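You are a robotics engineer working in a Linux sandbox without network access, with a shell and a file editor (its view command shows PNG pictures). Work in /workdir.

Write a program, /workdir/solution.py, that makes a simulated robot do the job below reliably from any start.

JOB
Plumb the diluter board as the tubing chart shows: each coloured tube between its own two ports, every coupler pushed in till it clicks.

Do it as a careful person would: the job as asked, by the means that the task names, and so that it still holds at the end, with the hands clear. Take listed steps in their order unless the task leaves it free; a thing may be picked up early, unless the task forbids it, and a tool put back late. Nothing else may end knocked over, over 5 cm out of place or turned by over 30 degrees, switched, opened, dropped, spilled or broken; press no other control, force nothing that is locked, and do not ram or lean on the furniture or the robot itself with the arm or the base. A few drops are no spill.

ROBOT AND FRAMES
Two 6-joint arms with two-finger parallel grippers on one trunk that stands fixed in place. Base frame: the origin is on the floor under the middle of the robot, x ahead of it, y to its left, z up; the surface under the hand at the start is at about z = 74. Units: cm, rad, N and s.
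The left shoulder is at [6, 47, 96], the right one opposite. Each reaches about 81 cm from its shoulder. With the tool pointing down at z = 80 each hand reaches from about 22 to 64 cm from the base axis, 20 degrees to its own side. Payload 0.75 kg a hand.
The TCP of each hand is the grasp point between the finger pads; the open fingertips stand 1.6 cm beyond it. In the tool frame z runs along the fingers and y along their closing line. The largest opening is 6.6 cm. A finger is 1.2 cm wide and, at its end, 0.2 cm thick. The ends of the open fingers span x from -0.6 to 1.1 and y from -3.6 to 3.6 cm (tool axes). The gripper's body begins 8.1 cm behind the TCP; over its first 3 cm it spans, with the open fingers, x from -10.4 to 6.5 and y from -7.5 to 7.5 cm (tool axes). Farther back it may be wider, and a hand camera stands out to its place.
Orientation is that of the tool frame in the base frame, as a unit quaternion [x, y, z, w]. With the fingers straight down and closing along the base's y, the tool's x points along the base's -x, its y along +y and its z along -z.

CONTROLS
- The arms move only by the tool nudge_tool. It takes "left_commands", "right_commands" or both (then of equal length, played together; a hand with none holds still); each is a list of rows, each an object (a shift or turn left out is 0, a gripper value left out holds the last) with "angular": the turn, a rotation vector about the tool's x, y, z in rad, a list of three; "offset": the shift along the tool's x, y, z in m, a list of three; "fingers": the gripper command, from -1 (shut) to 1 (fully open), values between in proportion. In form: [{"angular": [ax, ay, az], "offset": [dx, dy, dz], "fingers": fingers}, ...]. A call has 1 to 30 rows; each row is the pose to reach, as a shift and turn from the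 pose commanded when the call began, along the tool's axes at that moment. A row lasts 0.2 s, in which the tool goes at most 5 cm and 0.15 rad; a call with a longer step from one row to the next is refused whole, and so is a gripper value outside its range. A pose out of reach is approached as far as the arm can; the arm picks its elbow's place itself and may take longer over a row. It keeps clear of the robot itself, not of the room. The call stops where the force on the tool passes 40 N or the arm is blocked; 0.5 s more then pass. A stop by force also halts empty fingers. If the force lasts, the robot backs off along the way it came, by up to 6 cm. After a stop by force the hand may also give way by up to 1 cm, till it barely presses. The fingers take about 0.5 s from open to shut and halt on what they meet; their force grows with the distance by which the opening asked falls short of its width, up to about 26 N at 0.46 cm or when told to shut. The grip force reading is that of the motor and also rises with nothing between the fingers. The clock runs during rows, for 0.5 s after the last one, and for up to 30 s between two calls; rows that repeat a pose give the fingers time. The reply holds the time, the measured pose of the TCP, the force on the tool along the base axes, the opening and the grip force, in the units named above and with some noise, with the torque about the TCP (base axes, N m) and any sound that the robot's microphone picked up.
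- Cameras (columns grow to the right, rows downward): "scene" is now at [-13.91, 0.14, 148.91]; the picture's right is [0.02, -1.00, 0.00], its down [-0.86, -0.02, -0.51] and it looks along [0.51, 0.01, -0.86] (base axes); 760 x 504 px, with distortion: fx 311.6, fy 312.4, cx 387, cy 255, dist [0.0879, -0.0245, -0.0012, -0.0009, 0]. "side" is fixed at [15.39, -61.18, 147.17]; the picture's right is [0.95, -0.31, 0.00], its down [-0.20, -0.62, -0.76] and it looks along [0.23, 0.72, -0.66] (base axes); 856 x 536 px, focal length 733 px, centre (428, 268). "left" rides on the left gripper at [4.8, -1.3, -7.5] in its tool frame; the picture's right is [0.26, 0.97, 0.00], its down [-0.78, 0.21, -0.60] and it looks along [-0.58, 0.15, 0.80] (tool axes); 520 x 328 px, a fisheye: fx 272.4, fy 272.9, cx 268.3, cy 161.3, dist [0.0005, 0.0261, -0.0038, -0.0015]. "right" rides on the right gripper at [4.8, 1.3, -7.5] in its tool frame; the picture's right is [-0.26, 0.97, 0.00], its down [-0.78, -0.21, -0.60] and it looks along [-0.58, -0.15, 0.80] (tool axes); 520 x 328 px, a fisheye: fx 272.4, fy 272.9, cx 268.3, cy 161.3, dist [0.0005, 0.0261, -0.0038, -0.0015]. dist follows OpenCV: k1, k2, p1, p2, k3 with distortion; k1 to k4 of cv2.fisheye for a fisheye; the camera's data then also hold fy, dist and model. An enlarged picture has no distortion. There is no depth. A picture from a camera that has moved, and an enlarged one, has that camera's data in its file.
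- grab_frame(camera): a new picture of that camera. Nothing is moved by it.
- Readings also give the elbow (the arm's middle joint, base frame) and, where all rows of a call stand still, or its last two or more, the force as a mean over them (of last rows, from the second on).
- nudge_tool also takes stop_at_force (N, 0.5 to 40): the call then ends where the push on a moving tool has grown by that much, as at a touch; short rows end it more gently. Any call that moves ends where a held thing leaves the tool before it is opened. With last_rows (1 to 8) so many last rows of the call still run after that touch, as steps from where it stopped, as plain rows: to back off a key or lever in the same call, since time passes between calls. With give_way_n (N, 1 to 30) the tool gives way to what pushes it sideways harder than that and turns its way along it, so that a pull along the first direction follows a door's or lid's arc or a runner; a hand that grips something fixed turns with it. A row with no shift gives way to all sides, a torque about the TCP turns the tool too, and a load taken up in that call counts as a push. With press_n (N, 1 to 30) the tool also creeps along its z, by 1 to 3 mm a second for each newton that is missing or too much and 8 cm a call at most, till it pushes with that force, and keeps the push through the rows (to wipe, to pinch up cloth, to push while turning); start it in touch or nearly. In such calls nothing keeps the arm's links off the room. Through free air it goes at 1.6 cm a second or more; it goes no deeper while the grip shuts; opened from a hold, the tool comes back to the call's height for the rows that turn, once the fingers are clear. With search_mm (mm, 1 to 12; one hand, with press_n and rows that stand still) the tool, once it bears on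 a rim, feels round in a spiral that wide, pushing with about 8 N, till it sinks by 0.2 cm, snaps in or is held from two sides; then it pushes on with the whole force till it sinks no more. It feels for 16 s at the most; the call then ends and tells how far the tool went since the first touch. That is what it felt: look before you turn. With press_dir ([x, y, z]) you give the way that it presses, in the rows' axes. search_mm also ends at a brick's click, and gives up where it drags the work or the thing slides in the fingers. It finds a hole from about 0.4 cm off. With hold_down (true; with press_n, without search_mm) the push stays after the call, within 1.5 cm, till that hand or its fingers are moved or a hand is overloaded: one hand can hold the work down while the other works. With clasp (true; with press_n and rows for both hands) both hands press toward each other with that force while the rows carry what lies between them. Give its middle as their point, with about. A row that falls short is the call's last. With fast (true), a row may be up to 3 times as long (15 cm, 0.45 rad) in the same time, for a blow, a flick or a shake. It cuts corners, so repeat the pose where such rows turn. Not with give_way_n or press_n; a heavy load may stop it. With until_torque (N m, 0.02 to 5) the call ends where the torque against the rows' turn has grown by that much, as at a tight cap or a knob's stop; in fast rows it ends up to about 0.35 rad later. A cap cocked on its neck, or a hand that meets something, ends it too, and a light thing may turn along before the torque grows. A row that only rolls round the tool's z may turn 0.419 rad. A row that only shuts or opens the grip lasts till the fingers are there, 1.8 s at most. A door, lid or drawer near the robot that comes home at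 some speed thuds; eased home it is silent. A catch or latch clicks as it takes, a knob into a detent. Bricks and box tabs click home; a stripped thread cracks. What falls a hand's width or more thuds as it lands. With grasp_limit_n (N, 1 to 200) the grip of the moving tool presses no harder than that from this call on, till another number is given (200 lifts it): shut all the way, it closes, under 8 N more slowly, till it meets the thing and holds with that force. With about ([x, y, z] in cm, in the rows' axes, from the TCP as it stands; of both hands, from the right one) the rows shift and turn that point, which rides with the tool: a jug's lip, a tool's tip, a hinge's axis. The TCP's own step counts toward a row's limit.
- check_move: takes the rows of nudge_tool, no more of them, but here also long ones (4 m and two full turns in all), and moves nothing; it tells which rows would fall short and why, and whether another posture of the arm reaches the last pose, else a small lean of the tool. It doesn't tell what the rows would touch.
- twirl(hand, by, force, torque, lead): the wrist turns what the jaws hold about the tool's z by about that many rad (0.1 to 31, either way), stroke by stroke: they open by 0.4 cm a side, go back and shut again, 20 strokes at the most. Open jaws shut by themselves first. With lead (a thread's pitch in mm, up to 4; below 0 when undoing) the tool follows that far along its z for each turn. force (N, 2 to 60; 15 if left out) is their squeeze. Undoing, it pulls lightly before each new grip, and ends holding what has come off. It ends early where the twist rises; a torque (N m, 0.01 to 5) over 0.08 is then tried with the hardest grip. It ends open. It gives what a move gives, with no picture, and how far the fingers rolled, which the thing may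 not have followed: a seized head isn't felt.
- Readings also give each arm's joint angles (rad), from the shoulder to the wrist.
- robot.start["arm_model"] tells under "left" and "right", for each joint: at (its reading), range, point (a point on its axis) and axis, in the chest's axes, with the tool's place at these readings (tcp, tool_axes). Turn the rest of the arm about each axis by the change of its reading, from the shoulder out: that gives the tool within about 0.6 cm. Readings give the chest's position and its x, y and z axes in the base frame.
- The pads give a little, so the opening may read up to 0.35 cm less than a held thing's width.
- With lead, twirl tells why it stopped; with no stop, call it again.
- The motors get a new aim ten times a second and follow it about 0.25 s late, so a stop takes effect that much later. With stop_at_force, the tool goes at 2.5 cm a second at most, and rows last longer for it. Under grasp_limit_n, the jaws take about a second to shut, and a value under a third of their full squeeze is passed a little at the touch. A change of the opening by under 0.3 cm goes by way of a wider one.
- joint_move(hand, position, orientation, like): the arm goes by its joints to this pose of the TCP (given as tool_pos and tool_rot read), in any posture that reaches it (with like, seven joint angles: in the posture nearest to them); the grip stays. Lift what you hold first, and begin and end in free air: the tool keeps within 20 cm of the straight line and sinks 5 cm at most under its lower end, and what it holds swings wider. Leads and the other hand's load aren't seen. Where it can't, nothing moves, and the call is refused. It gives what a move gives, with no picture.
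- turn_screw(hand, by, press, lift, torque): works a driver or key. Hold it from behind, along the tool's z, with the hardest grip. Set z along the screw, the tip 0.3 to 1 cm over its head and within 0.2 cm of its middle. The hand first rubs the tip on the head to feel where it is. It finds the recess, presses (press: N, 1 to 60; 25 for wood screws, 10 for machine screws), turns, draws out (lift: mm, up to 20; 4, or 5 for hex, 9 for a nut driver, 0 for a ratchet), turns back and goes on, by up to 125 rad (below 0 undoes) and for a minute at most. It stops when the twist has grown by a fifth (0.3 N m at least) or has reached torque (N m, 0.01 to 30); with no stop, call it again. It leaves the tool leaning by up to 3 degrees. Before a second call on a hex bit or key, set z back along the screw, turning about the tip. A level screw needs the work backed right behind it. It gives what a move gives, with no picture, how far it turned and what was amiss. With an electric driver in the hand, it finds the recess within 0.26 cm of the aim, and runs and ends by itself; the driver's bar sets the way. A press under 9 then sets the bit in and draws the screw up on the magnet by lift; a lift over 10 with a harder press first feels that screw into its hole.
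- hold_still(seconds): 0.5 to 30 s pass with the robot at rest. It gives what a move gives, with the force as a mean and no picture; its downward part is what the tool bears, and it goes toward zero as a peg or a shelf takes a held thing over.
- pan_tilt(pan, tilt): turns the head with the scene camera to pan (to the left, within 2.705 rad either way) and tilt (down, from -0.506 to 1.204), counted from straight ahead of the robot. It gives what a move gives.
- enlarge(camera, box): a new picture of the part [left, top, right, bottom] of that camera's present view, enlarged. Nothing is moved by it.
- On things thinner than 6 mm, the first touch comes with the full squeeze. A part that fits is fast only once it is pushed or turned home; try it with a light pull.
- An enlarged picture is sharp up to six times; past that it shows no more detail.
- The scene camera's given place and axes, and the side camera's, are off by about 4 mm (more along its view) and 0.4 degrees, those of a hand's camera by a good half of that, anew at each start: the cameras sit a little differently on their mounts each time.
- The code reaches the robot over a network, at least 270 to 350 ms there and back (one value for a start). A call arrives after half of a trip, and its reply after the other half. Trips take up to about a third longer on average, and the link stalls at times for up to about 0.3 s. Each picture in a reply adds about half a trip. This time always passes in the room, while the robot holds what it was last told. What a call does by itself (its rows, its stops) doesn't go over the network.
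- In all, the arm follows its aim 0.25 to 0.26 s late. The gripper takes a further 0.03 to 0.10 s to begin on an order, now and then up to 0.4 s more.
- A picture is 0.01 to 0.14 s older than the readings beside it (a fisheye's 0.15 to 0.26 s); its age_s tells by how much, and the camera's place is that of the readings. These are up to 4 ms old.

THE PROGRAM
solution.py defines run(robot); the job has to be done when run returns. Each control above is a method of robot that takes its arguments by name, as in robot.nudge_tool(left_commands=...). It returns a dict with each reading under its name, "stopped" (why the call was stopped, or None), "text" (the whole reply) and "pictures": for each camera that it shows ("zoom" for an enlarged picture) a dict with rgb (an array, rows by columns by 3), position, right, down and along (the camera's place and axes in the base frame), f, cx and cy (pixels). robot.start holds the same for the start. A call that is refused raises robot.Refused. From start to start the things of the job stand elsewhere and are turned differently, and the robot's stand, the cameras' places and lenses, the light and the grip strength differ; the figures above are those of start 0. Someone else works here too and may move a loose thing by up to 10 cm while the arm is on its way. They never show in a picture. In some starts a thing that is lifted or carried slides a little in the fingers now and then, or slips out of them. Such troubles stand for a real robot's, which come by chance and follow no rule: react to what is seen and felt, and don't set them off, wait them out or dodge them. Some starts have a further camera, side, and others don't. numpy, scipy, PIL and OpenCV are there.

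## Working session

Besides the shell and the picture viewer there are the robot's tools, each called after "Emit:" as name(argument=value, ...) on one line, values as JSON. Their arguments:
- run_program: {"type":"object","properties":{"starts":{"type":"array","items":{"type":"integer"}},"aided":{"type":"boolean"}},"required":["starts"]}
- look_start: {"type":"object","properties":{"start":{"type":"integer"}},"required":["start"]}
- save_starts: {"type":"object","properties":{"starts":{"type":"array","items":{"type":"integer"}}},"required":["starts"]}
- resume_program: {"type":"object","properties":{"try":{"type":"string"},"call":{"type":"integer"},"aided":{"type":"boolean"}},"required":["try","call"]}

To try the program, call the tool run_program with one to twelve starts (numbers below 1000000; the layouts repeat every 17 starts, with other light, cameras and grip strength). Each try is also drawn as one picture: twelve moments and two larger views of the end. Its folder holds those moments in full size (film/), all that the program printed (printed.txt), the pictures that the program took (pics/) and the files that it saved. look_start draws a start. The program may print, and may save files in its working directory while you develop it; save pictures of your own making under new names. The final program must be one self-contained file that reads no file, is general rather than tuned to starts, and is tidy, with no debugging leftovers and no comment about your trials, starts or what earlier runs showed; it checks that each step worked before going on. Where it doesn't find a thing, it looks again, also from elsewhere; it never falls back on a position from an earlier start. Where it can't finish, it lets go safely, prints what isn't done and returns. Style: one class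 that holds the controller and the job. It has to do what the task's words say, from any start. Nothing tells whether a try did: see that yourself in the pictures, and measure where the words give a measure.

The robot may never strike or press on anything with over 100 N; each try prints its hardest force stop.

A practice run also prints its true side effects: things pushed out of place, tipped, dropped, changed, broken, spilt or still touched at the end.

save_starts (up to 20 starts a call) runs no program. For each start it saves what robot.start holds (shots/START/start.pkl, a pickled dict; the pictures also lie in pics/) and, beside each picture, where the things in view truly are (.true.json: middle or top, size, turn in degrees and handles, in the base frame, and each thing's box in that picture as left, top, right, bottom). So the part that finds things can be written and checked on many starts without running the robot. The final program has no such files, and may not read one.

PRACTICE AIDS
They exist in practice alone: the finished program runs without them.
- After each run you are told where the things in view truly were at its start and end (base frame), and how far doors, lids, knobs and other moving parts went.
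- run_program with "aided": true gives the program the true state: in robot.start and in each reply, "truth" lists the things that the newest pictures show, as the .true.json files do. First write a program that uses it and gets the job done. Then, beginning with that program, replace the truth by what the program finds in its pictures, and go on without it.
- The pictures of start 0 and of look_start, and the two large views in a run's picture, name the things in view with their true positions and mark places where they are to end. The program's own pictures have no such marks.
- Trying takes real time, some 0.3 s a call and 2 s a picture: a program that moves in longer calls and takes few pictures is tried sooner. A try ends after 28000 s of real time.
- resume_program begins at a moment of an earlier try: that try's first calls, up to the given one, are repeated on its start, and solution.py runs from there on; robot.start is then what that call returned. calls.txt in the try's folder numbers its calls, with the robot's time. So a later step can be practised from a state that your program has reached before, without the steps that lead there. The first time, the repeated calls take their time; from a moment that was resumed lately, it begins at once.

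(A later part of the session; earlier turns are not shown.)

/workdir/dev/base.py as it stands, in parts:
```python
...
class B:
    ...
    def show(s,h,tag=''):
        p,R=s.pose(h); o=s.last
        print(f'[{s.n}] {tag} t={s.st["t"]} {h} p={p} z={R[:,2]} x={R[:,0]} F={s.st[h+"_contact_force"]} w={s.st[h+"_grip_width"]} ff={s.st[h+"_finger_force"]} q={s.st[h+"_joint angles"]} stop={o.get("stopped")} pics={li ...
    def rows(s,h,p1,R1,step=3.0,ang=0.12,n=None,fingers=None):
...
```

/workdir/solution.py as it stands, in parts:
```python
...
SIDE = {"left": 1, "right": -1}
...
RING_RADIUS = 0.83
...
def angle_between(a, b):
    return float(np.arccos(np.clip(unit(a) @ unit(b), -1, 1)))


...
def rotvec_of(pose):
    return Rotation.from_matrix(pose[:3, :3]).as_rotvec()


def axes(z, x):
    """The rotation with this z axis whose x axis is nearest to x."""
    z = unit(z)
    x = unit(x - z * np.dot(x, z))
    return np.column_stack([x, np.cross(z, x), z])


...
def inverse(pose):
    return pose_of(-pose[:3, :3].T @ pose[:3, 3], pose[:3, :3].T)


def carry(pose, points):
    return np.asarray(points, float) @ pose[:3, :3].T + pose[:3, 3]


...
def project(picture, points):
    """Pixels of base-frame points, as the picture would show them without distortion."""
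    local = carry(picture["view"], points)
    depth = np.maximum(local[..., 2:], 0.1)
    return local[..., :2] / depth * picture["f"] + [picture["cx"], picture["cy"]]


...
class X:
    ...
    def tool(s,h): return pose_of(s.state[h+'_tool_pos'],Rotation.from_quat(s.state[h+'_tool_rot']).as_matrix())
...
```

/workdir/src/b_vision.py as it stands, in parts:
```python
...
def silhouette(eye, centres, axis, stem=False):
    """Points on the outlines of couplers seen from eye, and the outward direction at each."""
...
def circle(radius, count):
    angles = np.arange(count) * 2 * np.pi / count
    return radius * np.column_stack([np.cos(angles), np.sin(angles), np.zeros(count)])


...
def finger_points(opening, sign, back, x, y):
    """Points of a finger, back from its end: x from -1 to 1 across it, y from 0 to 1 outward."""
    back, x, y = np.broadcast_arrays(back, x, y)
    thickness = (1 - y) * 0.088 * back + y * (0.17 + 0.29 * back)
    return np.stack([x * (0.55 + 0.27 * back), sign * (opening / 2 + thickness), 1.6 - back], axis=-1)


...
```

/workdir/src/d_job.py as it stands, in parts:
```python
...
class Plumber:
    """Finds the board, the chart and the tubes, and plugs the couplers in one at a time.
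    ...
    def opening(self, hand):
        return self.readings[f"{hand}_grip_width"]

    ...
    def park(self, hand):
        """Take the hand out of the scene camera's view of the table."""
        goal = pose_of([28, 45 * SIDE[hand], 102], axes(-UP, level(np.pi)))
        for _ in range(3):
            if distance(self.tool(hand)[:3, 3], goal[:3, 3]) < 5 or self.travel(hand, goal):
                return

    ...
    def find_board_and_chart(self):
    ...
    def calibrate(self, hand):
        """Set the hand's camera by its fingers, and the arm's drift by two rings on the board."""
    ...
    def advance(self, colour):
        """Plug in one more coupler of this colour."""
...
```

```bash
cd /workdir && cat src/d_job.py
```

```text
# ---------------------------------------------------------------- the job

PLAY = np.array([0.002, 0.013, 0.009, 0.010, 0.004, 0.005])    # joints' lag from friction
TIMINGS = ((0.05, 0.55, 0.35, 1.0), (0.05, 0.95, 0.05, 0.95), (0.45, 1.0, 0.0, 0.6))
TRIES_PER_TUBE = 10


class Plumber:
    """Finds the board, the chart and the tubes, and plugs the couplers in one at a time.

    Places are those that the scene camera sees; drift is what each arm's readings add to them.
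    """

    def __init__(self, robot):
        self.robot = robot
        self.readings = dict(robot.start)
        self.lenses = robot.start["pictures"]
        self.drift = {hand: np.zeros(3) for hand in SIDE}
        self.lead = {hand: np.zeros(6) for hand in SIDE}
        self.mount = {hand: inverse(self.tool(hand)) @ camera_pose(self.lenses[hand])
                      for hand in SIDE}
        self.cast = {}
        self.board = None
        self.chart = {}
        self.seated = {}
        self.loose = {colour: [] for colour in COLOURS}
        self.lying = {colour: np.zeros((0, 3)) for colour in COLOURS}
        self.length = dict.fromkeys(COLOURS, 20.0)
        self.failures = []

    # ------------------------------------------------------------ moving

    def call(self, control, **arguments):
        reply = getattr(self.robot, control)(**arguments)
        self.readings.update(reply)
        return reply

    def tool(self, hand):
        return pose_of(self.readings[f"{hand}_tool_pos"] - self.drift[hand],
                       Rotation.from_quat(self.readings[f"{hand}_tool_rot"]).as_matrix())

    def opening(self, hand):
        return self.readings[f"{hand}_grip_width"]

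    def joints(self, hand, pose):
        return joints_for(hand, shifted(pose, self.drift[hand]))

    def follow(self, hand, path, opening=None, **options):
        """Take the tool through the poses, each joint led by its lag. False if it was stopped."""
        lead = self.lead[hand]
        targets = [self.joints(hand, pose) for pose in [self.tool(hand), *path]]
        aims = [targets[0] + lead]
        for before, target in zip(targets, targets[1:]):
            lead = np.where(np.abs(target - before) > 8e-4, np.sign(target - before) * PLAY, lead)
            aims.append(target + lead)
        aims_at = [tool_at(hand, aim) for aim in aims]
        origin = aims_at[0]
        poses = [pose for a, b in zip(aims_at, aims_at[1:]) for pose in straight(a, b, 4.8, 0.12)]
        while poses:
            steps = list(itertools.takewhile(lambda step: np.linalg.norm(rotvec_of(step)) < 2.0,
                                             [inverse(origin) @ pose for pose in poses[:30]]))
            rows = [{"offset": list(step[:3, 3] / 100), "angular": list(rotvec_of(step))}
                    for step in steps]
            if opening is not None:
                rows[0]["fingers"] = opening / 3.3 - 1
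            if self.call("nudge_tool", **{f"{hand}_commands": rows}, **options)["stopped"]:
                self.lead[hand] = np.zeros(6)
                return False
            origin, poses = poses[len(rows) - 1], poses[len(rows):]
        reached = self.joints(hand, self.tool(hand))
        self.lead[hand] = np.where(np.abs(reached - targets[0]) > 2e-3, lead,
                                   np.clip(aims[-1] - reached, -PLAY, PLAY))
        return True

    def slide(self, hand, goal, opening=None, stride=2.5):
        """A straight move. False if it is out of reach or was stopped."""
        path = straight(self.tool(hand), goal, stride)
        return self.strain(hand, path, slack=0.09) < np.inf and self.follow(hand, path, opening)

    def settle(self, hand, goal, within=0.15, opening=None):
        """A straight move, made again while the tool rests too far from the goal."""
        for _ in range(3):
            if not self.slide(hand, goal, opening, stride=1.2):
                return False
            if distance(self.tool(hand)[:3, 3], goal[:3, 3]) < within:
                break
        return True

    def grip(self, hand, opening):
        self.call("nudge_tool", **{f"{hand}_commands": [{"fingers": opening / 3.3 - 1}]})

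    def travel(self, hand, goal, opening=WIDE_OPENING):
        """Take the empty hand to a pose by its joints, over whatever is in the way."""
        first, last = self.joints(hand, self.tool(hand)), self.joints(hand, goal)
        count = int(np.abs(last - first).max() / 0.09) + 12
        shares = np.linspace(0, 1, count)[1:, None]
        ways = []
        for hop, wait in ((0, 0), (0.15, 0), (0.2, 0.15), (0.35, 0.2), (0.5, 0.25)):
            joints = first + (last - first) * ramp(shares, wait, 1 - wait)
            joints[:, 1:2] -= hop * ramp(np.minimum(shares, 1 - shares), 0, 0.25)
            path = [shifted(tool_at(hand, row), -self.drift[hand]) for row in joints]
            crowding = self.crowding(hand, path[1:-1], opening, room=2.0)
            ways.append((min(crowding, 100 - hop) + hop, path))
            if crowding == 0:
                break
        return self.follow(hand, min(ways, key=lambda way: way[0])[1], opening)

    def park(self, hand):
        """Take the hand out of the scene camera's view of the table."""
        goal = pose_of([28, 45 * SIDE[hand], 102], axes(-UP, level(np.pi)))
        for _ in range(3):
            if distance(self.tool(hand)[:3, 3], goal[:3, 3]) < 5 or self.travel(hand, goal):
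                return

    # ------------------------------------------------------------ looking

    def look(self, camera, place, points):
        """An enlarged picture of these points by a camera that is now at this place."""
        lens = self.lenses[camera]
        local = unit(carry(inverse(place), points))
        off_axis = np.arccos(local[:, 2:])
        radius = off_axis if lens.get("model") == "fisheye" else np.tan(off_axis)
        pixels = unit(local[:, :2] + 1e-9) * radius * lens["f"] + [lens["cx"], lens["cy"]]
        size = np.array(lens["rgb"].shape[1::-1])
        low = np.clip(pixels.min(axis=0), 0, size - 60)
        high = np.clip(pixels.max(axis=0), low + 60, size)
        shot = self.call("enlarge", camera=camera,
                         box=[int(edge) for edge in (*low, *high)])["pictures"]["zoom"]
        picture = develop(shot, place, self.cast.get(camera))
        self.cast[camera] = picture["cast"]
        return picture

    def hand_look(self, hand, points, margin):
        place = self.tool(hand) @ self.mount[hand]
        corners = np.array([(x, y, 0) for x in (-1, 1) for y in (-1, 1)]) @ place[:3, :3].T
        around = np.reshape(points, (-1, 1, 3)) + margin * corners
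        picture = self.look(hand, place, around.reshape(-1, 3))
        return picture, finger_cover(picture, self.tool(hand), self.opening(hand))

    def aim_head(self, pan, tilt):
        self.call("pan_tilt", pan=pan, tilt=tilt)
        self.head = camera_pose(self.call("grab_frame", camera="scene")["pictures"]["scene"])

    def scene_look(self, frame, xs, ys, zs):
        return self.look("scene", self.head, carry(frame, list(itertools.product(xs, ys, zs))))

    def find_board_and_chart(self):
        for pan, tilt in ((0, 0.85), (0.15, 0.75), (-0.15, 0.95), (0, 0.7)):
            self.cast.pop("scene", None)
            self.aim_head(pan, tilt)
            board, match = find_board(self.scene_look(np.eye(4), (28, 72), (-40, 40), [TABLE_Z]))
            if match > 0.3:
                self.board = board
                self.chart = read_chart(self.scene_look(board, [17], (-32, 32), (70, 104)), board)
                if self.chart:
                    return True
        return False

    def port(self, name, z=PORT_Z):
        return carry(self.board, [*PORTS[name], z])

    def calibrate(self, hand):
        """Set the hand's camera by its fingers, and the arm's drift by two rings on the board."""
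        rings = [self.port(name) for name, (_, y) in PORTS.items() if y * SIDE[hand] > 15]
        middle = np.mean(rings, axis=0)
        toward = heading_of(middle - shoulder(hand))
        fingers_seen = False
        for height, swing in ((9, 0), (11, 0.3), (8, -0.3), (13, 0)):
            rotation = axes(0.5 * level(toward + swing) - UP, UP)
            self.travel(hand, pose_of(middle - height * rotation[:, 2] + 1.5 * UP, rotation), 3.6)
            if not fingers_seen:
                tool = self.tool(hand)
                picture, _ = self.hand_look(hand, carry(tool, [0, 0, 0.5]), 4.0)
                shift, on_edge = fit_fingers(picture, tool, self.opening(hand))
                fingers_seen = on_edge > 0.6
                self.mount[hand] = shifted(self.mount[hand], -shift * fingers_seen)
            picture, hidden = self.hand_look(hand, rings, 5.0)
            for ring in rings:
                guess = fit_port(picture, ring, 4.0, hidden)[0] - ring
                fits = [fit_port(picture, other + guess, 0.8, hidden) for other in rings]
                if fingers_seen and all(match > 0.3 and on_edge > 0.6 for *_, match, on_edge in fits):
                    self.drift[hand] += np.mean([fit[0] for fit in fits], axis=0) - middle
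                    return True
        return False

    def anchor(self, colour):
        """The centre of this tube's coupler that is already plugged in, or None."""
        ports = [name for name in self.chart[colour] if name in self.seated]
        return self.port(ports[0], SEATED_Z) if ports else None

    def open_ports(self, colour):
        return [name for name in self.chart[colour] if name not in self.seated]

    def survey(self):
        """Find every loose coupler and tube in a fresh overview."""
        picture = self.scene_look(self.board, (-31, 16), (-42, 29), [TABLE_Z])
        depth = distance(self.board[:3, 3] + TABLE_Z * UP, picture["eye"]) - 6
        table = cover(picture, [carry(self.board, list(itertools.product(
            (-33, 11), (-42, 29), [TABLE_Z])))])
        fittings = cover(picture, [carry(self.board, [*place, z] + circle(1.1, 12))
                                   for place in (*PORT_XY, KNOB) for z in (PORT_Z, 79)])
        for colour in COLOURS:
            wanted = len(self.open_ports(colour))
            self.loose[colour], self.lying[colour] = [], np.zeros((0, 3))
            if not wanted:
                continue
            anchor = self.anchor(colour)
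            like = likeness(picture, colour, depth) * table
            if colour == "black":
                like = like * (1 - fittings)
            found = [resting_coupler(picture, like, self.board, pixel, anchor)
                     for pixel in thick_spots(like, 0.7 * picture["f"] / depth, 16)]
            for coupler, match in sorted(found, key=lambda item: -item[1]):
                others = [centre for centre, _ in self.loose[colour]]
                if (match > 0.6 and len(others) < wanted
                        and all(distance(coupler[0], other) > 5 for other in others)
                        and (anchor is None or angle_between(
                            coupler[0] - picture["eye"], anchor - picture["eye"]) * depth > 3)):
                    self.loose[colour].append(coupler)
            if anchor is None:
                pixels = np.argwhere(cv2.erode(like, np.ones((2, 2))) > 0.7)[::3, ::-1]
                points = at_height(picture, pixels.reshape(-1, 2), 74.5)
                self.lying[colour] = points[~self.on_board(points)]
            if len(self.loose[colour]) == 2:
                span = distance(self.loose[colour][0][0], self.loose[colour][1][0])
                self.length[colour] = max(self.length[colour], span)

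    def on_board(self, points):
        return (np.abs(carry(inverse(self.board), points)[..., :2] - [2, 0]) < [10.6, 23]).all(axis=-1)

    # ------------------------------------------------------------ planning

    def strain(self, hand, poses, slack=0.0):
        """A cost for nearness to the joints' limits; infinite where the arm can't follow."""
        joints = np.array([self.joints(hand, pose) for pose in poses])
        margins = np.minimum(joints - JOINTS_LOW, JOINTS_HIGH - joints)
        if margins.min() < -slack or np.abs(np.diff(joints, axis=0)).max(initial=0) > 0.6:
            return np.inf
        return 2 * float(ramp(margins, 0.35, 0).max(axis=0).sum())

    def arches(self):
        """Points along the tubes that stand on the board."""
        points = [np.zeros((0, 3))]
        for colour, names in self.chart.items():
            ends = [(self.port(name, SEATED_Z), -UP) for name in names if name in self.seated]
            if len(ends) == 2:
                points.append(arch(*ends, self.length[colour]))
            elif ends:
                points.append(ends[0][0] + np.outer(np.arange(2.5, 8), UP))
        return np.concatenate(points)

    def crowding(self, hand, poses, opening, held=None, tubes=None, room=1.0):
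        """A cost for the hand's nearness to things; infinite where it would hit a solid one."""
        if self.board is None:
            return 0.0 if min(pose[2, 3] for pose in poses) > 92 else np.inf
        body = gripper_points(opening)
        if held is not None:
            body = np.concatenate([body, held[0] + np.outer([0.7, 1.5, TIP + 0.2], held[1])])
        wanted = room * np.clip(0.25 * (1.6 - body[:, 2]), 0.15, 1.5) + (room - 1)
        points = np.array([carry(pose, body) for pose in poses])
        plugs = [(x - 0.8, x + 0.8, y - 0.8, y + 0.8, SEATED_Z + TIP + 0.3)
                 for x, y in (PORTS[name] for name in self.seated)]
        gaps = solid_gaps(carry(inverse(self.board), points), np.array([*BOARD_PARTS, *plugs]))
        deck = np.maximum(points[..., 0] + self.drift[hand][0] - DECK_X, points[..., 2] - DECK_Z)
        gaps = np.minimum(gaps, deck)
        if gaps.min() < 0:
            return np.inf
        cost = 4 * float(ramp(gaps / wanted, 1, 0).max())
        soft = self.arches() if tubes is None else np.concatenate([self.arches(), tubes])
        if len(soft):
            near = gripper_tree(opening).query([carry(inverse(pose), soft) for pose in poses],
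                                               distance_upper_bound=3)[0]
            stiffness = 0.4 + ramp(soft[:, 2], 86, 81)
            cost += float((ramp(near, 0.8 + 0.7 * room, 0.5) * stiffness).sum(axis=1).max())
        return cost

    def snagging(self, colour, grasp):
        """A cost for other tubes that the fingers would meet or catch in this grasp."""
        others = carry(inverse(grasp), np.concatenate(
            [points for other, points in self.lying.items() if other != colour]))
        if not len(others):
            return 0.0
        near = min(gripper_tree(width).query(others)[0].min() for width in (HELD_WIDTH, PICK_OPENING))
        return 9 * float(ramp(near, 0.9, 0.2))

    def grasps(self, hand, colour, coupler, angles=(GRIP_ANGLE,)):
        """The ways in which this hand can take the coupler, each with its cost."""
        centre, axis = coupler
        anchor = self.anchor(colour)
        tube = None if anchor is None else arch((anchor, -UP), coupler, self.length[colour])[:-5]
        standing = ramp(abs(axis[2]), 0.15, 0.5)
        rolls = np.radians(np.arange(-120, 121, 15)) if standing else [0.0]
        for angle, roll in itertools.product(angles, rolls):
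            inward = turn(axis * roll) @ axes(axis, [1e-3, 0, -1])[:, 0]
            grasp = grasp_pose(centre, axis, inward, angle)
            poses = [backed_off(grasp, back) for back in (0, 2, 4, 6)]
            cost = self.strain(hand, poses) + 0.8 * roll ** 2
            if cost < np.inf:
                cost += self.crowding(hand, poses, PICK_OPENING, tubes=tube)
            if cost < np.inf:
                repeats = sum(distance(failed[:3, 3], grasp[:3, 3]) < 2
                              and angle_between(failed[:3, 2], grasp[:3, 2]) < 0.4
                              for failed in self.failures)
                yield cost + self.snagging(colour, grasp) + 2.5 * repeats, grasp

    def pluggings(self, hand, colour, name, held, other_end):
        """The headings on which this hand can plug the held coupler in, each with its cost."""
        seat = self.port(name, SEATED_Z)
        tube = arch((seat, -UP), other_end, self.length[colour])[5:]
        for heading in np.radians(np.arange(-180, 180, 10)):
            final = posed_upright(held, seat, heading)
            poses = [final, shifted(final, 2 * UP), shifted(final, (HOVER_Z - SEATED_Z) * UP),
                     shifted(final, UP - 4 * final[:3, 2])]
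            cost = self.strain(hand, poses)
            if cost < np.inf:
                backward = abs(wrapped(heading_of(other_end[0] - seat) - heading))
                cost += self.crowding(hand, poses, PICK_OPENING, tubes=tube)
                cost += 4 * ramp(backward, 1.4, np.pi)
            if cost < np.inf:
                yield cost, heading

    def routes(self, colour, centre, other, name):
        """Ways for a coupler to go to a port: (cost, stops, where the other end will be)."""
        anchor, hover = self.anchor(colour), self.port(name, HOVER_Z)
        length = self.length[colour]
        if anchor is None:
            x, y = PORTS[name]
            detours = [[]] + [[carry(self.board, [front, np.clip(y + side, -30, 25), 80.5])]
                              for front in (-14, -22) for side in (-8, 0, 8)]
        else:
            radius = max(9.0, (distance(centre[:2], anchor[:2]) + distance(hover[:2], anchor[:2])) / 2)
            halfway = unit(unit((centre - anchor) * [1, 1, 0]) + unit((hover - anchor) * [1, 1, 0]))
            detours = [[]] + [[(anchor + sign * radius * halfway) * [1, 1, 0] + HOVER_Z * UP]
                              for sign in (1, -1)]
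        for detour in detours:
            stops = [*detour, hover]
            line = along_line([centre, *stops], 30)
            cost = 0.03 * np.linalg.norm(np.diff(line, axis=0), axis=1).sum()
            if anchor is None:
                end = trailed(other, [centre, *stops], length)
                x, y, _ = carry(inverse(self.board), end)
                second = next(self.port(port) for port in self.chart[colour] if port != name)
                swing = abs(wrapped(heading_of(end - hover) - heading_of(second - hover)))
                cost += 8 * ramp(x, -14, -8) + 4 * ramp(x, -24, -29) + 4 * ramp(abs(y), 20, 27)
                cost += 1.5 * swing
                yield cost, stops, (end + 1.8 * UP, 0.6 * unit((end - hover) * [1, 1, 0]) - 0.8 * UP)
            else:
                closest = np.linalg.norm((line - anchor)[:, :2], axis=1).min()
                cost += 6 * ramp(closest, min(9, distance(hover[:2], anchor[:2])), 2)
                yield cost, stops, (anchor, -UP)

    def transport(self, hand, start, held, stops, heading):
        """The best path that brings the held coupler by the stops, upright, and its cost."""
        centre, axis = carry(start, held[0]), start[:3, :3] @ held[1]
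        tilt = swing_onto(axis, -UP)
        yaw = wrapped(heading - heading_of(turn(tilt) @ start[:3, 2]))
        best = np.inf, None
        for extra, timing in itertools.product((0, 3.5, 8), TIMINGS):
            if best[0] < 0.6 * extra + 0.5:
                break
            lift = max(2.5, (81.0 if self.on_board(centre) else 78.5) + extra - centre[2])
            rise = straight(start, shifted(start, lift * UP), 1.5)
            high = [stop + extra * UP for stop in stops]
            path = rise + carrying(rise[-1], held[0], high, tilt, yaw, timing)
            if extra:
                path += straight(path[-1], shifted(path[-1], -extra * UP), 1.5)
            cost = 0.6 * extra + self.strain(hand, path)
            if cost < best[0]:
                cost += self.crowding(hand, path[len(rise) - 1::2], HELD_WIDTH, held)
            if cost < best[0]:
                best = cost, path
        return best

    def deliveries(self, hand, colour, start, held, other):
        """The ways to bring a held coupler to an open port: (cost, port, stops, heading)."""
        centre, axis = carry(start, held[0]), start[:3, :3] @ held[1]
        natural = heading_of(turn(swing_onto(axis, -UP)) @ start[:3, 2])
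        for name in self.open_ports(colour):
            routes = sorted(self.routes(colour, centre, other, name), key=lambda route: route[0])[:3]
            for cost, heading in self.pluggings(hand, colour, name, held, routes[0][2]):
                for route_cost, stops, _ in routes:
                    twist = 0.7 * wrapped(heading - natural) ** 2
                    yield cost + route_cost + twist, name, stops, heading

    def best_delivery(self, options):
        """Of (cost, hand, start, held, port, stops, heading), the best one that can be carried out.

        Returns its full cost, the option and its path."""
        best = np.inf, None, None
        for option in sorted(options, key=lambda option: option[0])[:60]:
            cost, hand, start, held, _, stops, heading = option
            if cost > best[0] - 1.0:
                break
            extra, path = self.transport(hand, start, held, stops, heading)
            if cost + extra < best[0]:
                best = cost + extra, option, path
        return best

    def other_end(self, colour, coupler):
        """The centre of the tube's other loose coupler, or a guess at it."""
        centre, axis = coupler
        others = [other for other, _ in self.loose[colour] if distance(other, centre) > 6]
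        return others[0] if others else centre - self.length[colour] * axis

    def plan_plugging(self, colour):
        """The best way to plug in one loose coupler of this colour."""
        options = []
        for hand, coupler in itertools.product(SIDE, self.loose[colour]):
            other = self.other_end(colour, coupler)
            for cost, grasp in sorted(self.grasps(hand, colour, coupler), key=lambda g: g[0])[:6]:
                held = carry(inverse(grasp), coupler[0]), coupler[1] @ grasp[:3, :3]
                options += [(cost + more, hand, grasp, held, *way)
                            for more, *way in self.deliveries(hand, colour, grasp, held, other)]
        return self.best_delivery(options)

    # ------------------------------------------------------------ handling a coupler

    def find_coupler(self, hand, colour, coupler, reach, lean):
        """The coupler near this guess as the hand's camera shows it, or None."""
        picture, hidden = self.hand_look(hand, coupler[0] - 0.3 * coupler[1], 2.9 + reach)
        centre, axis, match, on_edge = fit_coupler(picture, colour, *coupler, reach, lean, hidden)
        return (centre, axis) if match > 0.45 and on_edge > 0.5 else None

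    def pick(self, hand, colour, grasp, held):
        """Take the coupler in this grasp. Returns where it sits in the tool frame, or None."""
        coupler = carry(grasp, held[0]), grasp[:3, :3] @ held[1]
        angle = angle_between(held[1], UP)
        if not self.travel(hand, backed_off(grasp, 6)):
            return None
        for reach, lean, back in ((2.5, 0.45, 2.2), (0.8, 0.15, 0), (0.5, 0.1, 0), (0.4, 0.1, 0)):
            seen = self.find_coupler(hand, colour, coupler, reach, lean)
            if seen is None:
                return None
            centre, axis = seen
            if abs(axis[2]) < 0.2:
                axis = unit(axis * [1, 1, 0])
                inward = -UP
            else:
                inward = axes(axis, grasp[:3, 2])[:, 0]
            coupler, grasp = seen, grasp_pose(centre, axis, inward, angle)
            if distance(grasp[:3, 3], self.tool(hand)[:3, 3]) < 0.25:
                break
            if not self.settle(hand, backed_off(grasp, back), 0.15 + 0.2 * back, PICK_OPENING):
                return None
        self.grip(hand, 0)
        if not 1.0 < self.opening(hand) < 1.5:
            return None
        tool = self.tool(hand)
        return carry(inverse(tool), coupler[0]) * [1, 0, 1], unit(coupler[1] @ tool[:3, :3] * [1, 0, 1])

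    def holding(self, hand):
        return 0.95 < self.opening(hand) < 1.6

    def in_hand(self, hand, colour, picture, hidden, held):
        """Where the held coupler now sits in the tool frame, or None if that isn't clear."""
        tool = self.tool(hand)
        for reach, lean in ((0.3, 0.1), (1.2, 0.5)):
            centre, axis, match, on_edge = fit_coupler(
                picture, colour, carry(tool, held[0]), tool[:3, :3] @ held[1], reach, lean, hidden)
            if match > 0.3 and on_edge > 0.6:
                return carry(inverse(tool), centre), axis @ tool[:3, :3]
        return None

    def line_up(self, hand, colour, name, held):
        """Bring the stem just over the port's hole and square to it. Returns the port as seen."""
        port, reach = self.port(name), 2.2
        for height in (0.9, 0.35, 0.35, 0.35, 0.35):
            tool = self.tool(hand)
            picture, hidden = self.hand_look(hand, [carry(tool, held[0] - 0.8 * held[1]), port],
                                             1.6 + 0.7 * reach)
            held = self.in_hand(hand, colour, picture, hidden, held) or held
            centre, axis = carry(tool, held[0]), tool[:3, :3] @ held[1]
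            tip = centre + TIP * axis
            stem = cover(picture, [np.concatenate([end + circle(0.36, 8) for end in (centre, tip)])])
            port, normal, match, on_edge = fit_port(picture, port, reach, np.maximum(hidden, stem))
            if match < 0.2 or on_edge < 0.5:
                return None
            reach, above = 0.6, (tip - port) @ normal
            if (distance(tip - above * normal, port) < 0.13 and above < 0.6
                    and angle_between(axis, -normal) < 0.07):
                break
            rotation = turn(0.8 * swing_onto(axis, -normal)) @ tool[:3, :3]
            goal = pose_of(port + height * normal - rotation @ (held[0] + TIP * held[1]), rotation)
            if not self.settle(hand, goal, 0.1):
                return None
        return port, normal, held

    def press(self, hand, direction, force, **options):
        """Push along a direction. True if the coupler clicked."""
        reply = self.call("nudge_tool", **{f"{hand}_commands": [{}] * 10}, press_n=force,
                          press_dir=list(direction @ self.tool(hand)[:3, :3]), **options)
        self.lead[hand] = np.zeros(6)
        return "snap" in reply["text"]

    def plug(self, hand, colour, name, held):
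        """Push the held coupler, now over its port, home. True if it clicked."""
        for _ in range(3):
            seen = self.line_up(hand, colour, name, held)
            if seen is None:
                return False
            port, normal, held = seen
            over = self.tool(hand)
            self.slide(hand, shifted(over, -0.9 * normal), stride=0.3)
            if self.press(hand, -normal, 15, search_mm=4) or self.press(hand, -normal, 21):
                self.seated[name] = colour
                return True
            self.settle(hand, shifted(over, 1.5 * normal), 0.4)
            if not self.holding(hand):
                break
        return False

    def let_go(self, hand):
        self.grip(hand, PICK_OPENING)
        tool = self.tool(hand)
        self.slide(hand, shifted(tool, UP - 4 * tool[:3, 2]))

    def advance(self, colour):
        """Plug in one more coupler of this colour."""
        _, option, _ = self.plan_plugging(colour)
        if option is None:
            return
        _, hand, grasp, held, *_ = option
        other = self.other_end(colour, (carry(grasp, held[0]), grasp[:3, :3] @ held[1]))
        held = self.pick(hand, colour, grasp, held)
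        done = False
        if held is not None:
            start = self.tool(hand)
            _, option, path = self.best_delivery(
                [(cost, hand, start, held, *way)
                 for cost, *way in self.deliveries(hand, colour, start, held, other)])
            done = (path is not None and self.follow(hand, path) and self.holding(hand)
                    and self.plug(hand, colour, option[4], held))
        if not done:
            self.failures.append(grasp)
        self.let_go(hand)
        self.park(hand)

    # ------------------------------------------------------------ the whole job

    def run(self):
        for hand in SIDE:
            self.park(hand)
        if not self.find_board_and_chart():
            print("Nothing done: the board or its chart wasn't found.")
            return
        for hand in SIDE:
            self.calibrate(hand)
            self.park(hand)
        order = sorted(COLOURS, key=lambda colour: -max(PORTS[name][0] for name in self.chart[colour]))
        for colour in order:
            for _ in range(4):
                if not self.open_ports(colour):
                    break
                self.survey()
                self.advance(colour)
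        missing = [name for name in PORTS if name not in self.seated]
        print("Not plugged in: " + ", ".join(missing) if missing else "All ten couplers clicked home.")


def run(robot):
    Plumber(robot).run()
```

```bash
cd /workdir && for f in dev/env.py dev/logs.py dev/sv1.py dev/m.py dev/p1.py; do echo "#### $f"; cat $f; done
```

```text
#### dev/env.py
import sys,glob,time,pickle; sys.path.insert(0,'/workdir/dev')
for f in sorted(glob.glob('/workdir/src/*.py')): exec(compile(open(f).read(),f,'exec'))
from logs import *
from m import montage
np.set_printoptions(precision=2, suppress=True, linewidth=200)
def T(s,h): return pose_of(s[h+'_tool_pos'],Rotation.from_quat(s[h+'_tool_rot']).as_matrix())
def bgr(p): return np.ascontiguousarray((np.clip(p['rgb']/max(0.3,np.percentile(p['rgb'],99)),0,1)**0.85*255).astype(np.uint8)[...,::-1])
def dots(im,p,P,c=(255,0,255),r=1):
    for u in project(p,np.reshape(P,(-1,3))): cv2.circle(im,tuple(np.round(u*16).astype(int)),int(r*16),c,-1,cv2.LINE_AA,4)
#### dev/logs.py
import pickle,glob
def entries(pattern,prefix=''):
    for d in sorted(glob.glob('/workdir/runs/'+pattern)):
        try: st,log=pickle.load(open(d+'/log.pkl','rb'))
        except FileNotFoundError: continue
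        for i,(name,tag,k,s) in enumerate(log):
            if s['pictures'] and tag.startswith(prefix): yield d.split('/')[-1],i,tag,k,s,list(s['pictures'].values())[0]
#### dev/sv1.py
import pickle
np.set_printoptions(precision=2, suppress=True, linewidth=200)
class X:
    def __init__(s,robot):
        s.robot=robot; s.state=dict(robot.start); s.log=[]
    def call(s,name,tag='',**k):
        o=getattr(s.robot,name)(**k); s.state.update(o)
        s.log.append((name,tag,k,dict(s.state,pictures={c:dict(p) for c,p in o.get('pictures',{}).items()}))); return o
    def tool(s,h): return pose_of(s.state[h+'_tool_pos'],Rotation.from_quat(s.state[h+'_tool_rot']).as_matrix())
    def follow(s,h,path,opening=None,**k):
        origin=s.tool(h)
        while path:
            rows=[]
            for pose in path[:30]:
                step=inverse(origin)@pose; w=rotvec_of(step)
                if np.linalg.norm(w)>2.0: break
                rows.append({'offset':list(step[:3,3]/100),'angular':list(w)})
            if opening is not None: rows[0]['fingers']=opening/3.3-1
            o=s.call('nudge_tool',**{h+'_commands':rows},**k)
            if o['stopped']: print('STOP',o['stopped']); return o
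            origin,path=path[len(rows)-1],path[len(rows):]
        e=inverse(origin)@s.tool(h); print(h,'err',s.tool(h)[:3,3]-origin[:3,3],np.degrees(rotvec_of(e)),joints_for(h,s.tool(h)))
        return o
    def go(s,h,T,**k): return s.follow(h,by_joints(h,s.tool(h),T),**k)
    def line(s,h,T,**k): return s.follow(h,straight(s.tool(h),T),**k)
def pickR(s,t):
    s=unit(s); t=np.radians(t)
    return axes(np.sin(t)*s-np.cos(t)*UP, np.cos(t)*s+np.sin(t)*UP)
def insR(az,a):
    h=level(np.radians(az));a=np.radians(a)
    return axes(np.sin(a)*h-np.cos(a)*UP,-np.cos(a)*h-np.sin(a)*UP)
def run(robot):
    x=X(robot)
    park={h:pose_of([30,45*SIDE[h],102],axes(-UP,level(np.pi))) for h in SIDE}
    for h in SIDE: x.go(h,park[h],opening=3.6)
    x.call('pan_tilt',pan=0,tilt=0.85)
    c=robot.start['pictures']['scene']; f=c['f']
    def box(w,v0,v1): return [c['cx']-w*f,c['cy']+v0*f,c['cx']+w*f,c['cy']+v1*f]
    x.call('enlarge','table',camera='scene',box=box(0.52,-0.25,0.44))
    x.call('enlarge','chart',camera='scene',box=box(0.33,-0.44,0.0))
    T=x.state['truth']
    orange=None
    for h,cols in [('left',['black','yellow']),('right',['black','red'])]:
        for col in cols:
            cs=sorted([np.array(t['centre']) for t in T if t['name']==col+' coupler'],key=lambda p:-p[1]*SIDE[h])
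            if len(cs)<2: print('missing',col); continue
            s=unit(cs[0]-cs[1]); R=pickR(s,38)
            P=pose_of(cs[0]-0.6*s-R[:,2]*1.6-R[:,0]*0.55+[0,0,5.0],R)
            if joint_margin(joints_for(h,shifted(P,5*UP)))<0 or joint_margin(joints_for(h,P))<0: print('unreach',h,col); continue
            x.go(h,shifted(P,8*UP)); x.line(h,P)
            x.call('enlarge','look '+col,camera=h,box=[138,0,398,260])
            x.line(h,shifted(P,8*UP))
        P=pose_of([48,12*SIDE[h],85.5],insR(-80*SIDE[h],52))
        x.go(h,shifted(P,12*UP)); x.line(h,P)
        x.call('enlarge','port',camera=h,box=[108,0,428,320])
        x.line(h,shifted(P,12*UP))
        x.go(h,park[h])
    pickle.dump((robot.start,x.log),open('log.pkl','wb'))
#### dev/m.py
import sys,cv2,numpy as np
def montage(fs,out,cols,scale=1,crop=None):
    ims=[]
    for f in fs:
        im=cv2.imread(f) if isinstance(f,str) else f
        if crop: im=im[crop[1]:crop[3],crop[0]:crop[2]]
        im=cv2.resize(im,None,fx=scale,fy=scale,interpolation=cv2.INTER_CUBIC if scale>1 else cv2.INTER_AREA)
        ims.append(im)
    h=max(i.shape[0] for i in ims);w=max(i.shape[1] for i in ims)
    rows=(len(ims)+cols-1)//cols
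    M=np.zeros((rows*h,cols*w,3),np.uint8)
    for k,i in enumerate(ims):
        M[k//cols*h:k//cols*h+i.shape[0],k%cols*w:k%cols*w+i.shape[1]]=i
    cv2.imwrite(out,M)
#### dev/p1.py
exec(open('/workdir/dev/env.py').read())
import json
CH={'blue': ['splitter A', 'filter in'], 'green': ['filter out', 'valve in'], 'red': ['splitter B', 'capillary in'], 'yellow': ['mixer B', 'valve out'], 'black': ['mixer A', 'capillary out']}
class R: pass
def make(i):
    r=R(); r.start=pickle.load(open(f'/workdir/shots/{i}/start.pkl','rb')); P=Plumber(r); P.chart=CH
    th=json.load(open(f'/workdir/shots/{i}/pics/000_scene.true.json'))['things']
    c=r.start['pictures']['scene']; K=np.array([[c['f'],0,c['cx']],[0,c.get('fy',c['f']),c['cy']],[0,0,1]])
    und=cv2.undistort(c['rgb'],K,np.array(c['dist'],float)); B,m=find_board(develop(dict(c,rgb=und),camera_pose(c)))
    P.board=board_pose([51.2 if B[0,3]<53.7 else 56.2,round((B[1,3]-1)/5)*5+1,0])
    for col in COLOURS:
        cs=[t for t in th if t['name']==col+' coupler']
        if len(cs)<2: print('missing',i,col); continue
        a,b=[np.array(t['centre']) for t in cs]; P.loose[col]=[(a+[0,0,.05],unit(a-b)),(b+[0,0,.05],unit(b-a))]; P.length[col]=distance(a,b)
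        P.lying[col]=np.linspace(a,b,80)-[0,0,0.2]
    return P
def short(n): return ''.join(w[0].upper() for w in n.split())
if __name__=='__main__':
  for i in ([int(a) for a in sys.argv[1:]] or range(17)):
    P=make(i); print('== start',i,P.board[:2,3])
    for col in ['blue','green','black','red','yellow']:
        out=[]
        for k in range(2):
            t0=time.time(); cost,o,path=P.plan_plugging(col)
            if o is None:
                out.append('NONE')
                for n in CH[col]: P.seated[n]=col
                break
            c0,hand,g,held,name,stops,hd=o; cen=carry(g,held[0])
            out.append('%5.1f(%4.1f) %s %s->%s h%4.0f st%d zmax%.0f %.1fs'%(cost,c0,hand[0],carry(inverse(P.board),cen)[:2].round(),short(name),np.degrees(hd),len(stops),max(p[2,3] for p in path),time.time()-t0))
            if k==0:
                e=trailed(P.other_end(col,(cen,UP)),[cen,*stops],P.length[col]); P.loose[col]=[(e+1.85*UP,0.6*unit((e-stops[-1])*[1,1,0])-0.8*UP)]
            P.seated[name]=col
        P.lying[col]=np.zeros((0,3))
        print('  %-6s'%col,' | '.join(out))
```

```bash
cd /workdir && cat > dev/tail.py <<'EOF'


# ================================================================ DEV TAIL
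import os, pickle, time, traceback
np.set_printoptions(precision=2, suppress=True, linewidth=220)
os.makedirs('dbg', exist_ok=True)
_TR = open('trace.txt', 'w'); _S = {'depth': 0, 'P': None, 'n': 0, 'pic': 0}
def note(*a):
    P = _S['P']; t = P.readings['t'] if P is not None and hasattr(P, 'readings') else 0
    print('%6.1f #%-3d' % (t, _S['n']), '  ' * _S['depth'] + ' '.join(fmt(x) for x in a), file=_TR, flush=True)
def fmt(x):
    if isinstance(x, np.ndarray):
        if x.shape == (4, 4): return '<%s z%s>' % (x[:3, 3].round(2), x[:3, 2].round(2))
        if x.size > 12: return 'arr%s' % (x.shape,)
        return str(x.round(2))
    if isinstance(x, (float, np.floating)): return '%.2f' % x
    if isinstance(x, dict): return 'pic%d' % x['id'] if 'id' in x else '{' + ', '.join('%s:%s' % (k, fmt(v)) for k, v in x.items()) + '}'
    if isinstance(x, (list, tuple)): return '[%d items]' % len(x) if len(x) > 7 else '(' + ', '.join(fmt(v) for v in x) + ')'
    return str(x)
def _bgr(p): return np.ascontiguousarray((np.clip(p['rgb'] / max(0.3, np.percentile(p['rgb'], 99)), 0, 1) ** 0.85 * 255).astype(np.uint8)[..., ::-1])
def _dots(im, p, P, c=(255, 0, 255), r=1.3):
    for u in project(p, np.reshape(P, (-1, 3))): cv2.circle(im, tuple(np.round(np.clip(u, -9999, 9999) * 16).astype(int)), int(r * 16), c, -1, cv2.LINE_AA, 4)
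def _draw(p, P, c=(255, 0, 255), text=''):
    im = p.setdefault('im', None)
    if im is None: im = p['im'] = _bgr(p); p['ln'] = 0; cv2.putText(im, str(p['id']), (4, im.shape[0] - 8), 0, 0.9, (0, 255, 255), 2)
    _dots(im, p, P, c); p['ln'] += 1
    cv2.putText(im, text, (4, 22 * p['ln']), 0, 0.7, c, 2)
    cv2.imwrite('dbg/%03d.jpg' % p['id'], im)
_develop = develop
def develop(shot, place, cast=None):
    p = _develop(shot, place, cast); _S['pic'] += 1; p['id'] = _S['pic']
    P = _S['P']
    pickle.dump(({k: shot[k] for k in ('f', 'cx', 'cy')}, cv2.imencode('.png', shot['rgb'])[1], place, p['cast'], P.readings.get('truth'),
                 {k: v for k, v in P.readings.items() if k not in ('pictures', 'truth', 'arm_model')}, dict(P.drift), P.board), open('dbg/%03d.pkl' % p['id'], 'wb'))
    _draw(p, np.zeros((0, 3)))
    return p
def _keep(name, p, a, r):
    with open('dbg/fits.pkl', 'ab') as f: pickle.dump((name, p['id'], [cv2.imencode('.png', (x * 255).astype(np.uint8))[1] if isinstance(x, np.ndarray) and x.size > 9999 else x for x in a], r), f)
_fc, _fp, _ff = fit_coupler, fit_port, fit_fingers
def fit_coupler(p, *a):
    r = _fc(p, *a); note('fit_coupler', p, a[0], 'guess', a[1], a[2], 'd', r[0] - a[1], 'ax', r[1], 'deg', np.degrees(angle_between(r[1], a[2])), 'm', r[2], r[3])
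    _draw(p, silhouette(p['eye'], r[0], r[1], True)[0], text='c %.2f %.2f' % r[2:4]); _keep('coupler', p, a, r); return r
def fit_port(p, *a):
    r = _fp(p, *a); note('fit_port', p, 'guess', a[0], 'd', r[0] - a[0], 'n', r[1], 'm', r[2], r[3])
    _draw(p, r[0] + circle(RING_RADIUS, 24) @ axes(r[1], [1, 0, 0]).T, (0, 255, 0), 'p %.2f %.2f' % r[2:4]); _keep('port', p, a, r); return r
def fit_fingers(p, tool, opening):
    r = _ff(p, tool, opening); note('fit_fingers', p, r)
    back = np.linspace(0, 1.6, 8)
    _draw(p, carry(tool, np.concatenate([finger_points(opening, s, back, *e) for s in (1, -1) for e in ((1, 1), (-1, 0))]) + r[0]), (255, 255, 0), 'f %.2f' % r[1]); _keep('fingers', p, (tool, opening), r); return r
def _trace(name, args=True):
    f = getattr(Plumber, name, None)
    if f is None: return
    def g(self, *a, **k):
        _S['P'] = self; note('>', name, *(a if args else a[:1]), *([k] if k else [])); _S['depth'] += 1; t0 = time.process_time()
        try: r = f(self, *a, **k)
        finally: _S['depth'] -= 1
        note('<', name, r, '(%.1fs cpu)' % (time.process_time() - t0)); return r
    setattr(Plumber, name, g)
for _n in ('find_board_and_chart calibrate pick line_up plug press let_go advance plan_plugging plan_shifting shift_coupler put_down in_hand verify deliver regrip tug').split(): _trace(_n)
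_call = Plumber.call
def call(self, control, **k):
    _S['P'] = self; r = _call(self, control, **k); _S['n'] += 1
    extra = [l for l in r['text'].split('\n') if any(w in l for w in ('heard', 'reach', 'short', 'felt', 'sank', 'touch', 'left the', 'slid', 'search', 'spiral'))]
    if r.get('stopped') or extra: note('!!', control, r.get('stopped'), ' | '.join(extra)[:400])
    return r
Plumber.call = call
_follow = Plumber.follow
def follow(self, hand, path, opening=None, **k):
    r = _follow(self, hand, path, opening, **k); e = inverse(path[-1]) @ self.tool(hand)
    note('follow', hand[0], len(path), 'to', path[-1], 'err', self.tool(hand)[:3, 3] - path[-1][:3, 3], 'deg', np.degrees(np.linalg.norm(rotvec_of(e))), 'w', self.opening(hand), 'F', np.array(self.readings[hand + '_contact_force']), '' if r else 'STOPPED')
    return r
Plumber.follow = follow
_grip = Plumber.grip
def grip(self, hand, opening, **k):
    r = _grip(self, hand, opening, **k); note('grip', hand[0], opening, '->', self.opening(hand), self.readings[hand + '_finger_force']); return r
Plumber.grip = grip
_survey = Plumber.survey
def survey(self, *a, **k):
    looks = []; sl = self.scene_look
    self.scene_look = lambda *b: looks.append(sl(*b)) or looks[-1]
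    try: r = _survey(self, *a, **k)
    finally: del self.scene_look
    T = self.readings.get('truth') or []
    for col, cs in self.loose.items():
        for c in cs:
            _draw(looks[-1], silhouette(looks[-1]['eye'], *c, True)[0])
            ts = [np.array(t['centre']) - c[0] for t in T if t['name'] == col + ' coupler']
            note('  seen', col, looks[-1], c[0], c[1], 'true-seen', min(ts, key=np.linalg.norm) if ts else None)
    return r
Plumber.survey = survey
def run(robot):
    P = Plumber(robot); _S['P'] = P
    try: (DEV_RUN(P) if 'DEV_RUN' in globals() else P.run())
    except Exception:
        note(traceback.format_exc()); print(traceback.format_exc()[-600:])
    note('END seated', P.seated); print('t=%.0f calls=%d pics=%d' % (P.readings['t'], _S['n'], _S['pic']))
EOF
cat > dev/build.sh <<'EOF'
#!/bin/bash
# build.sh [extra]  -> dev build;  build.sh final -> clean build
cd /workdir
if [ "$1" = final ]; then cat src/*.py > solution.py; else cat src/*.py dev/tail.py $1 > solution.py; fi
python -m py_compile solution.py && wc -l solution.py
EOF
chmod +x dev/build.sh
cat > dev/r1.py <<'EOF'
def DEV_RUN(P):
    for hand in SIDE: P.park(hand)
    P.find_board_and_chart(); note(P.board, P.chart)
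    for hand in SIDE:
        P.calibrate(hand); note('drift', P.drift[hand]); P.park(hand)
    for colour in ['blue','blue']:
        P.survey(); P.advance(colour)
EOF
dev/build.sh dev/r1.py
```

```text
1326 solution.py
```

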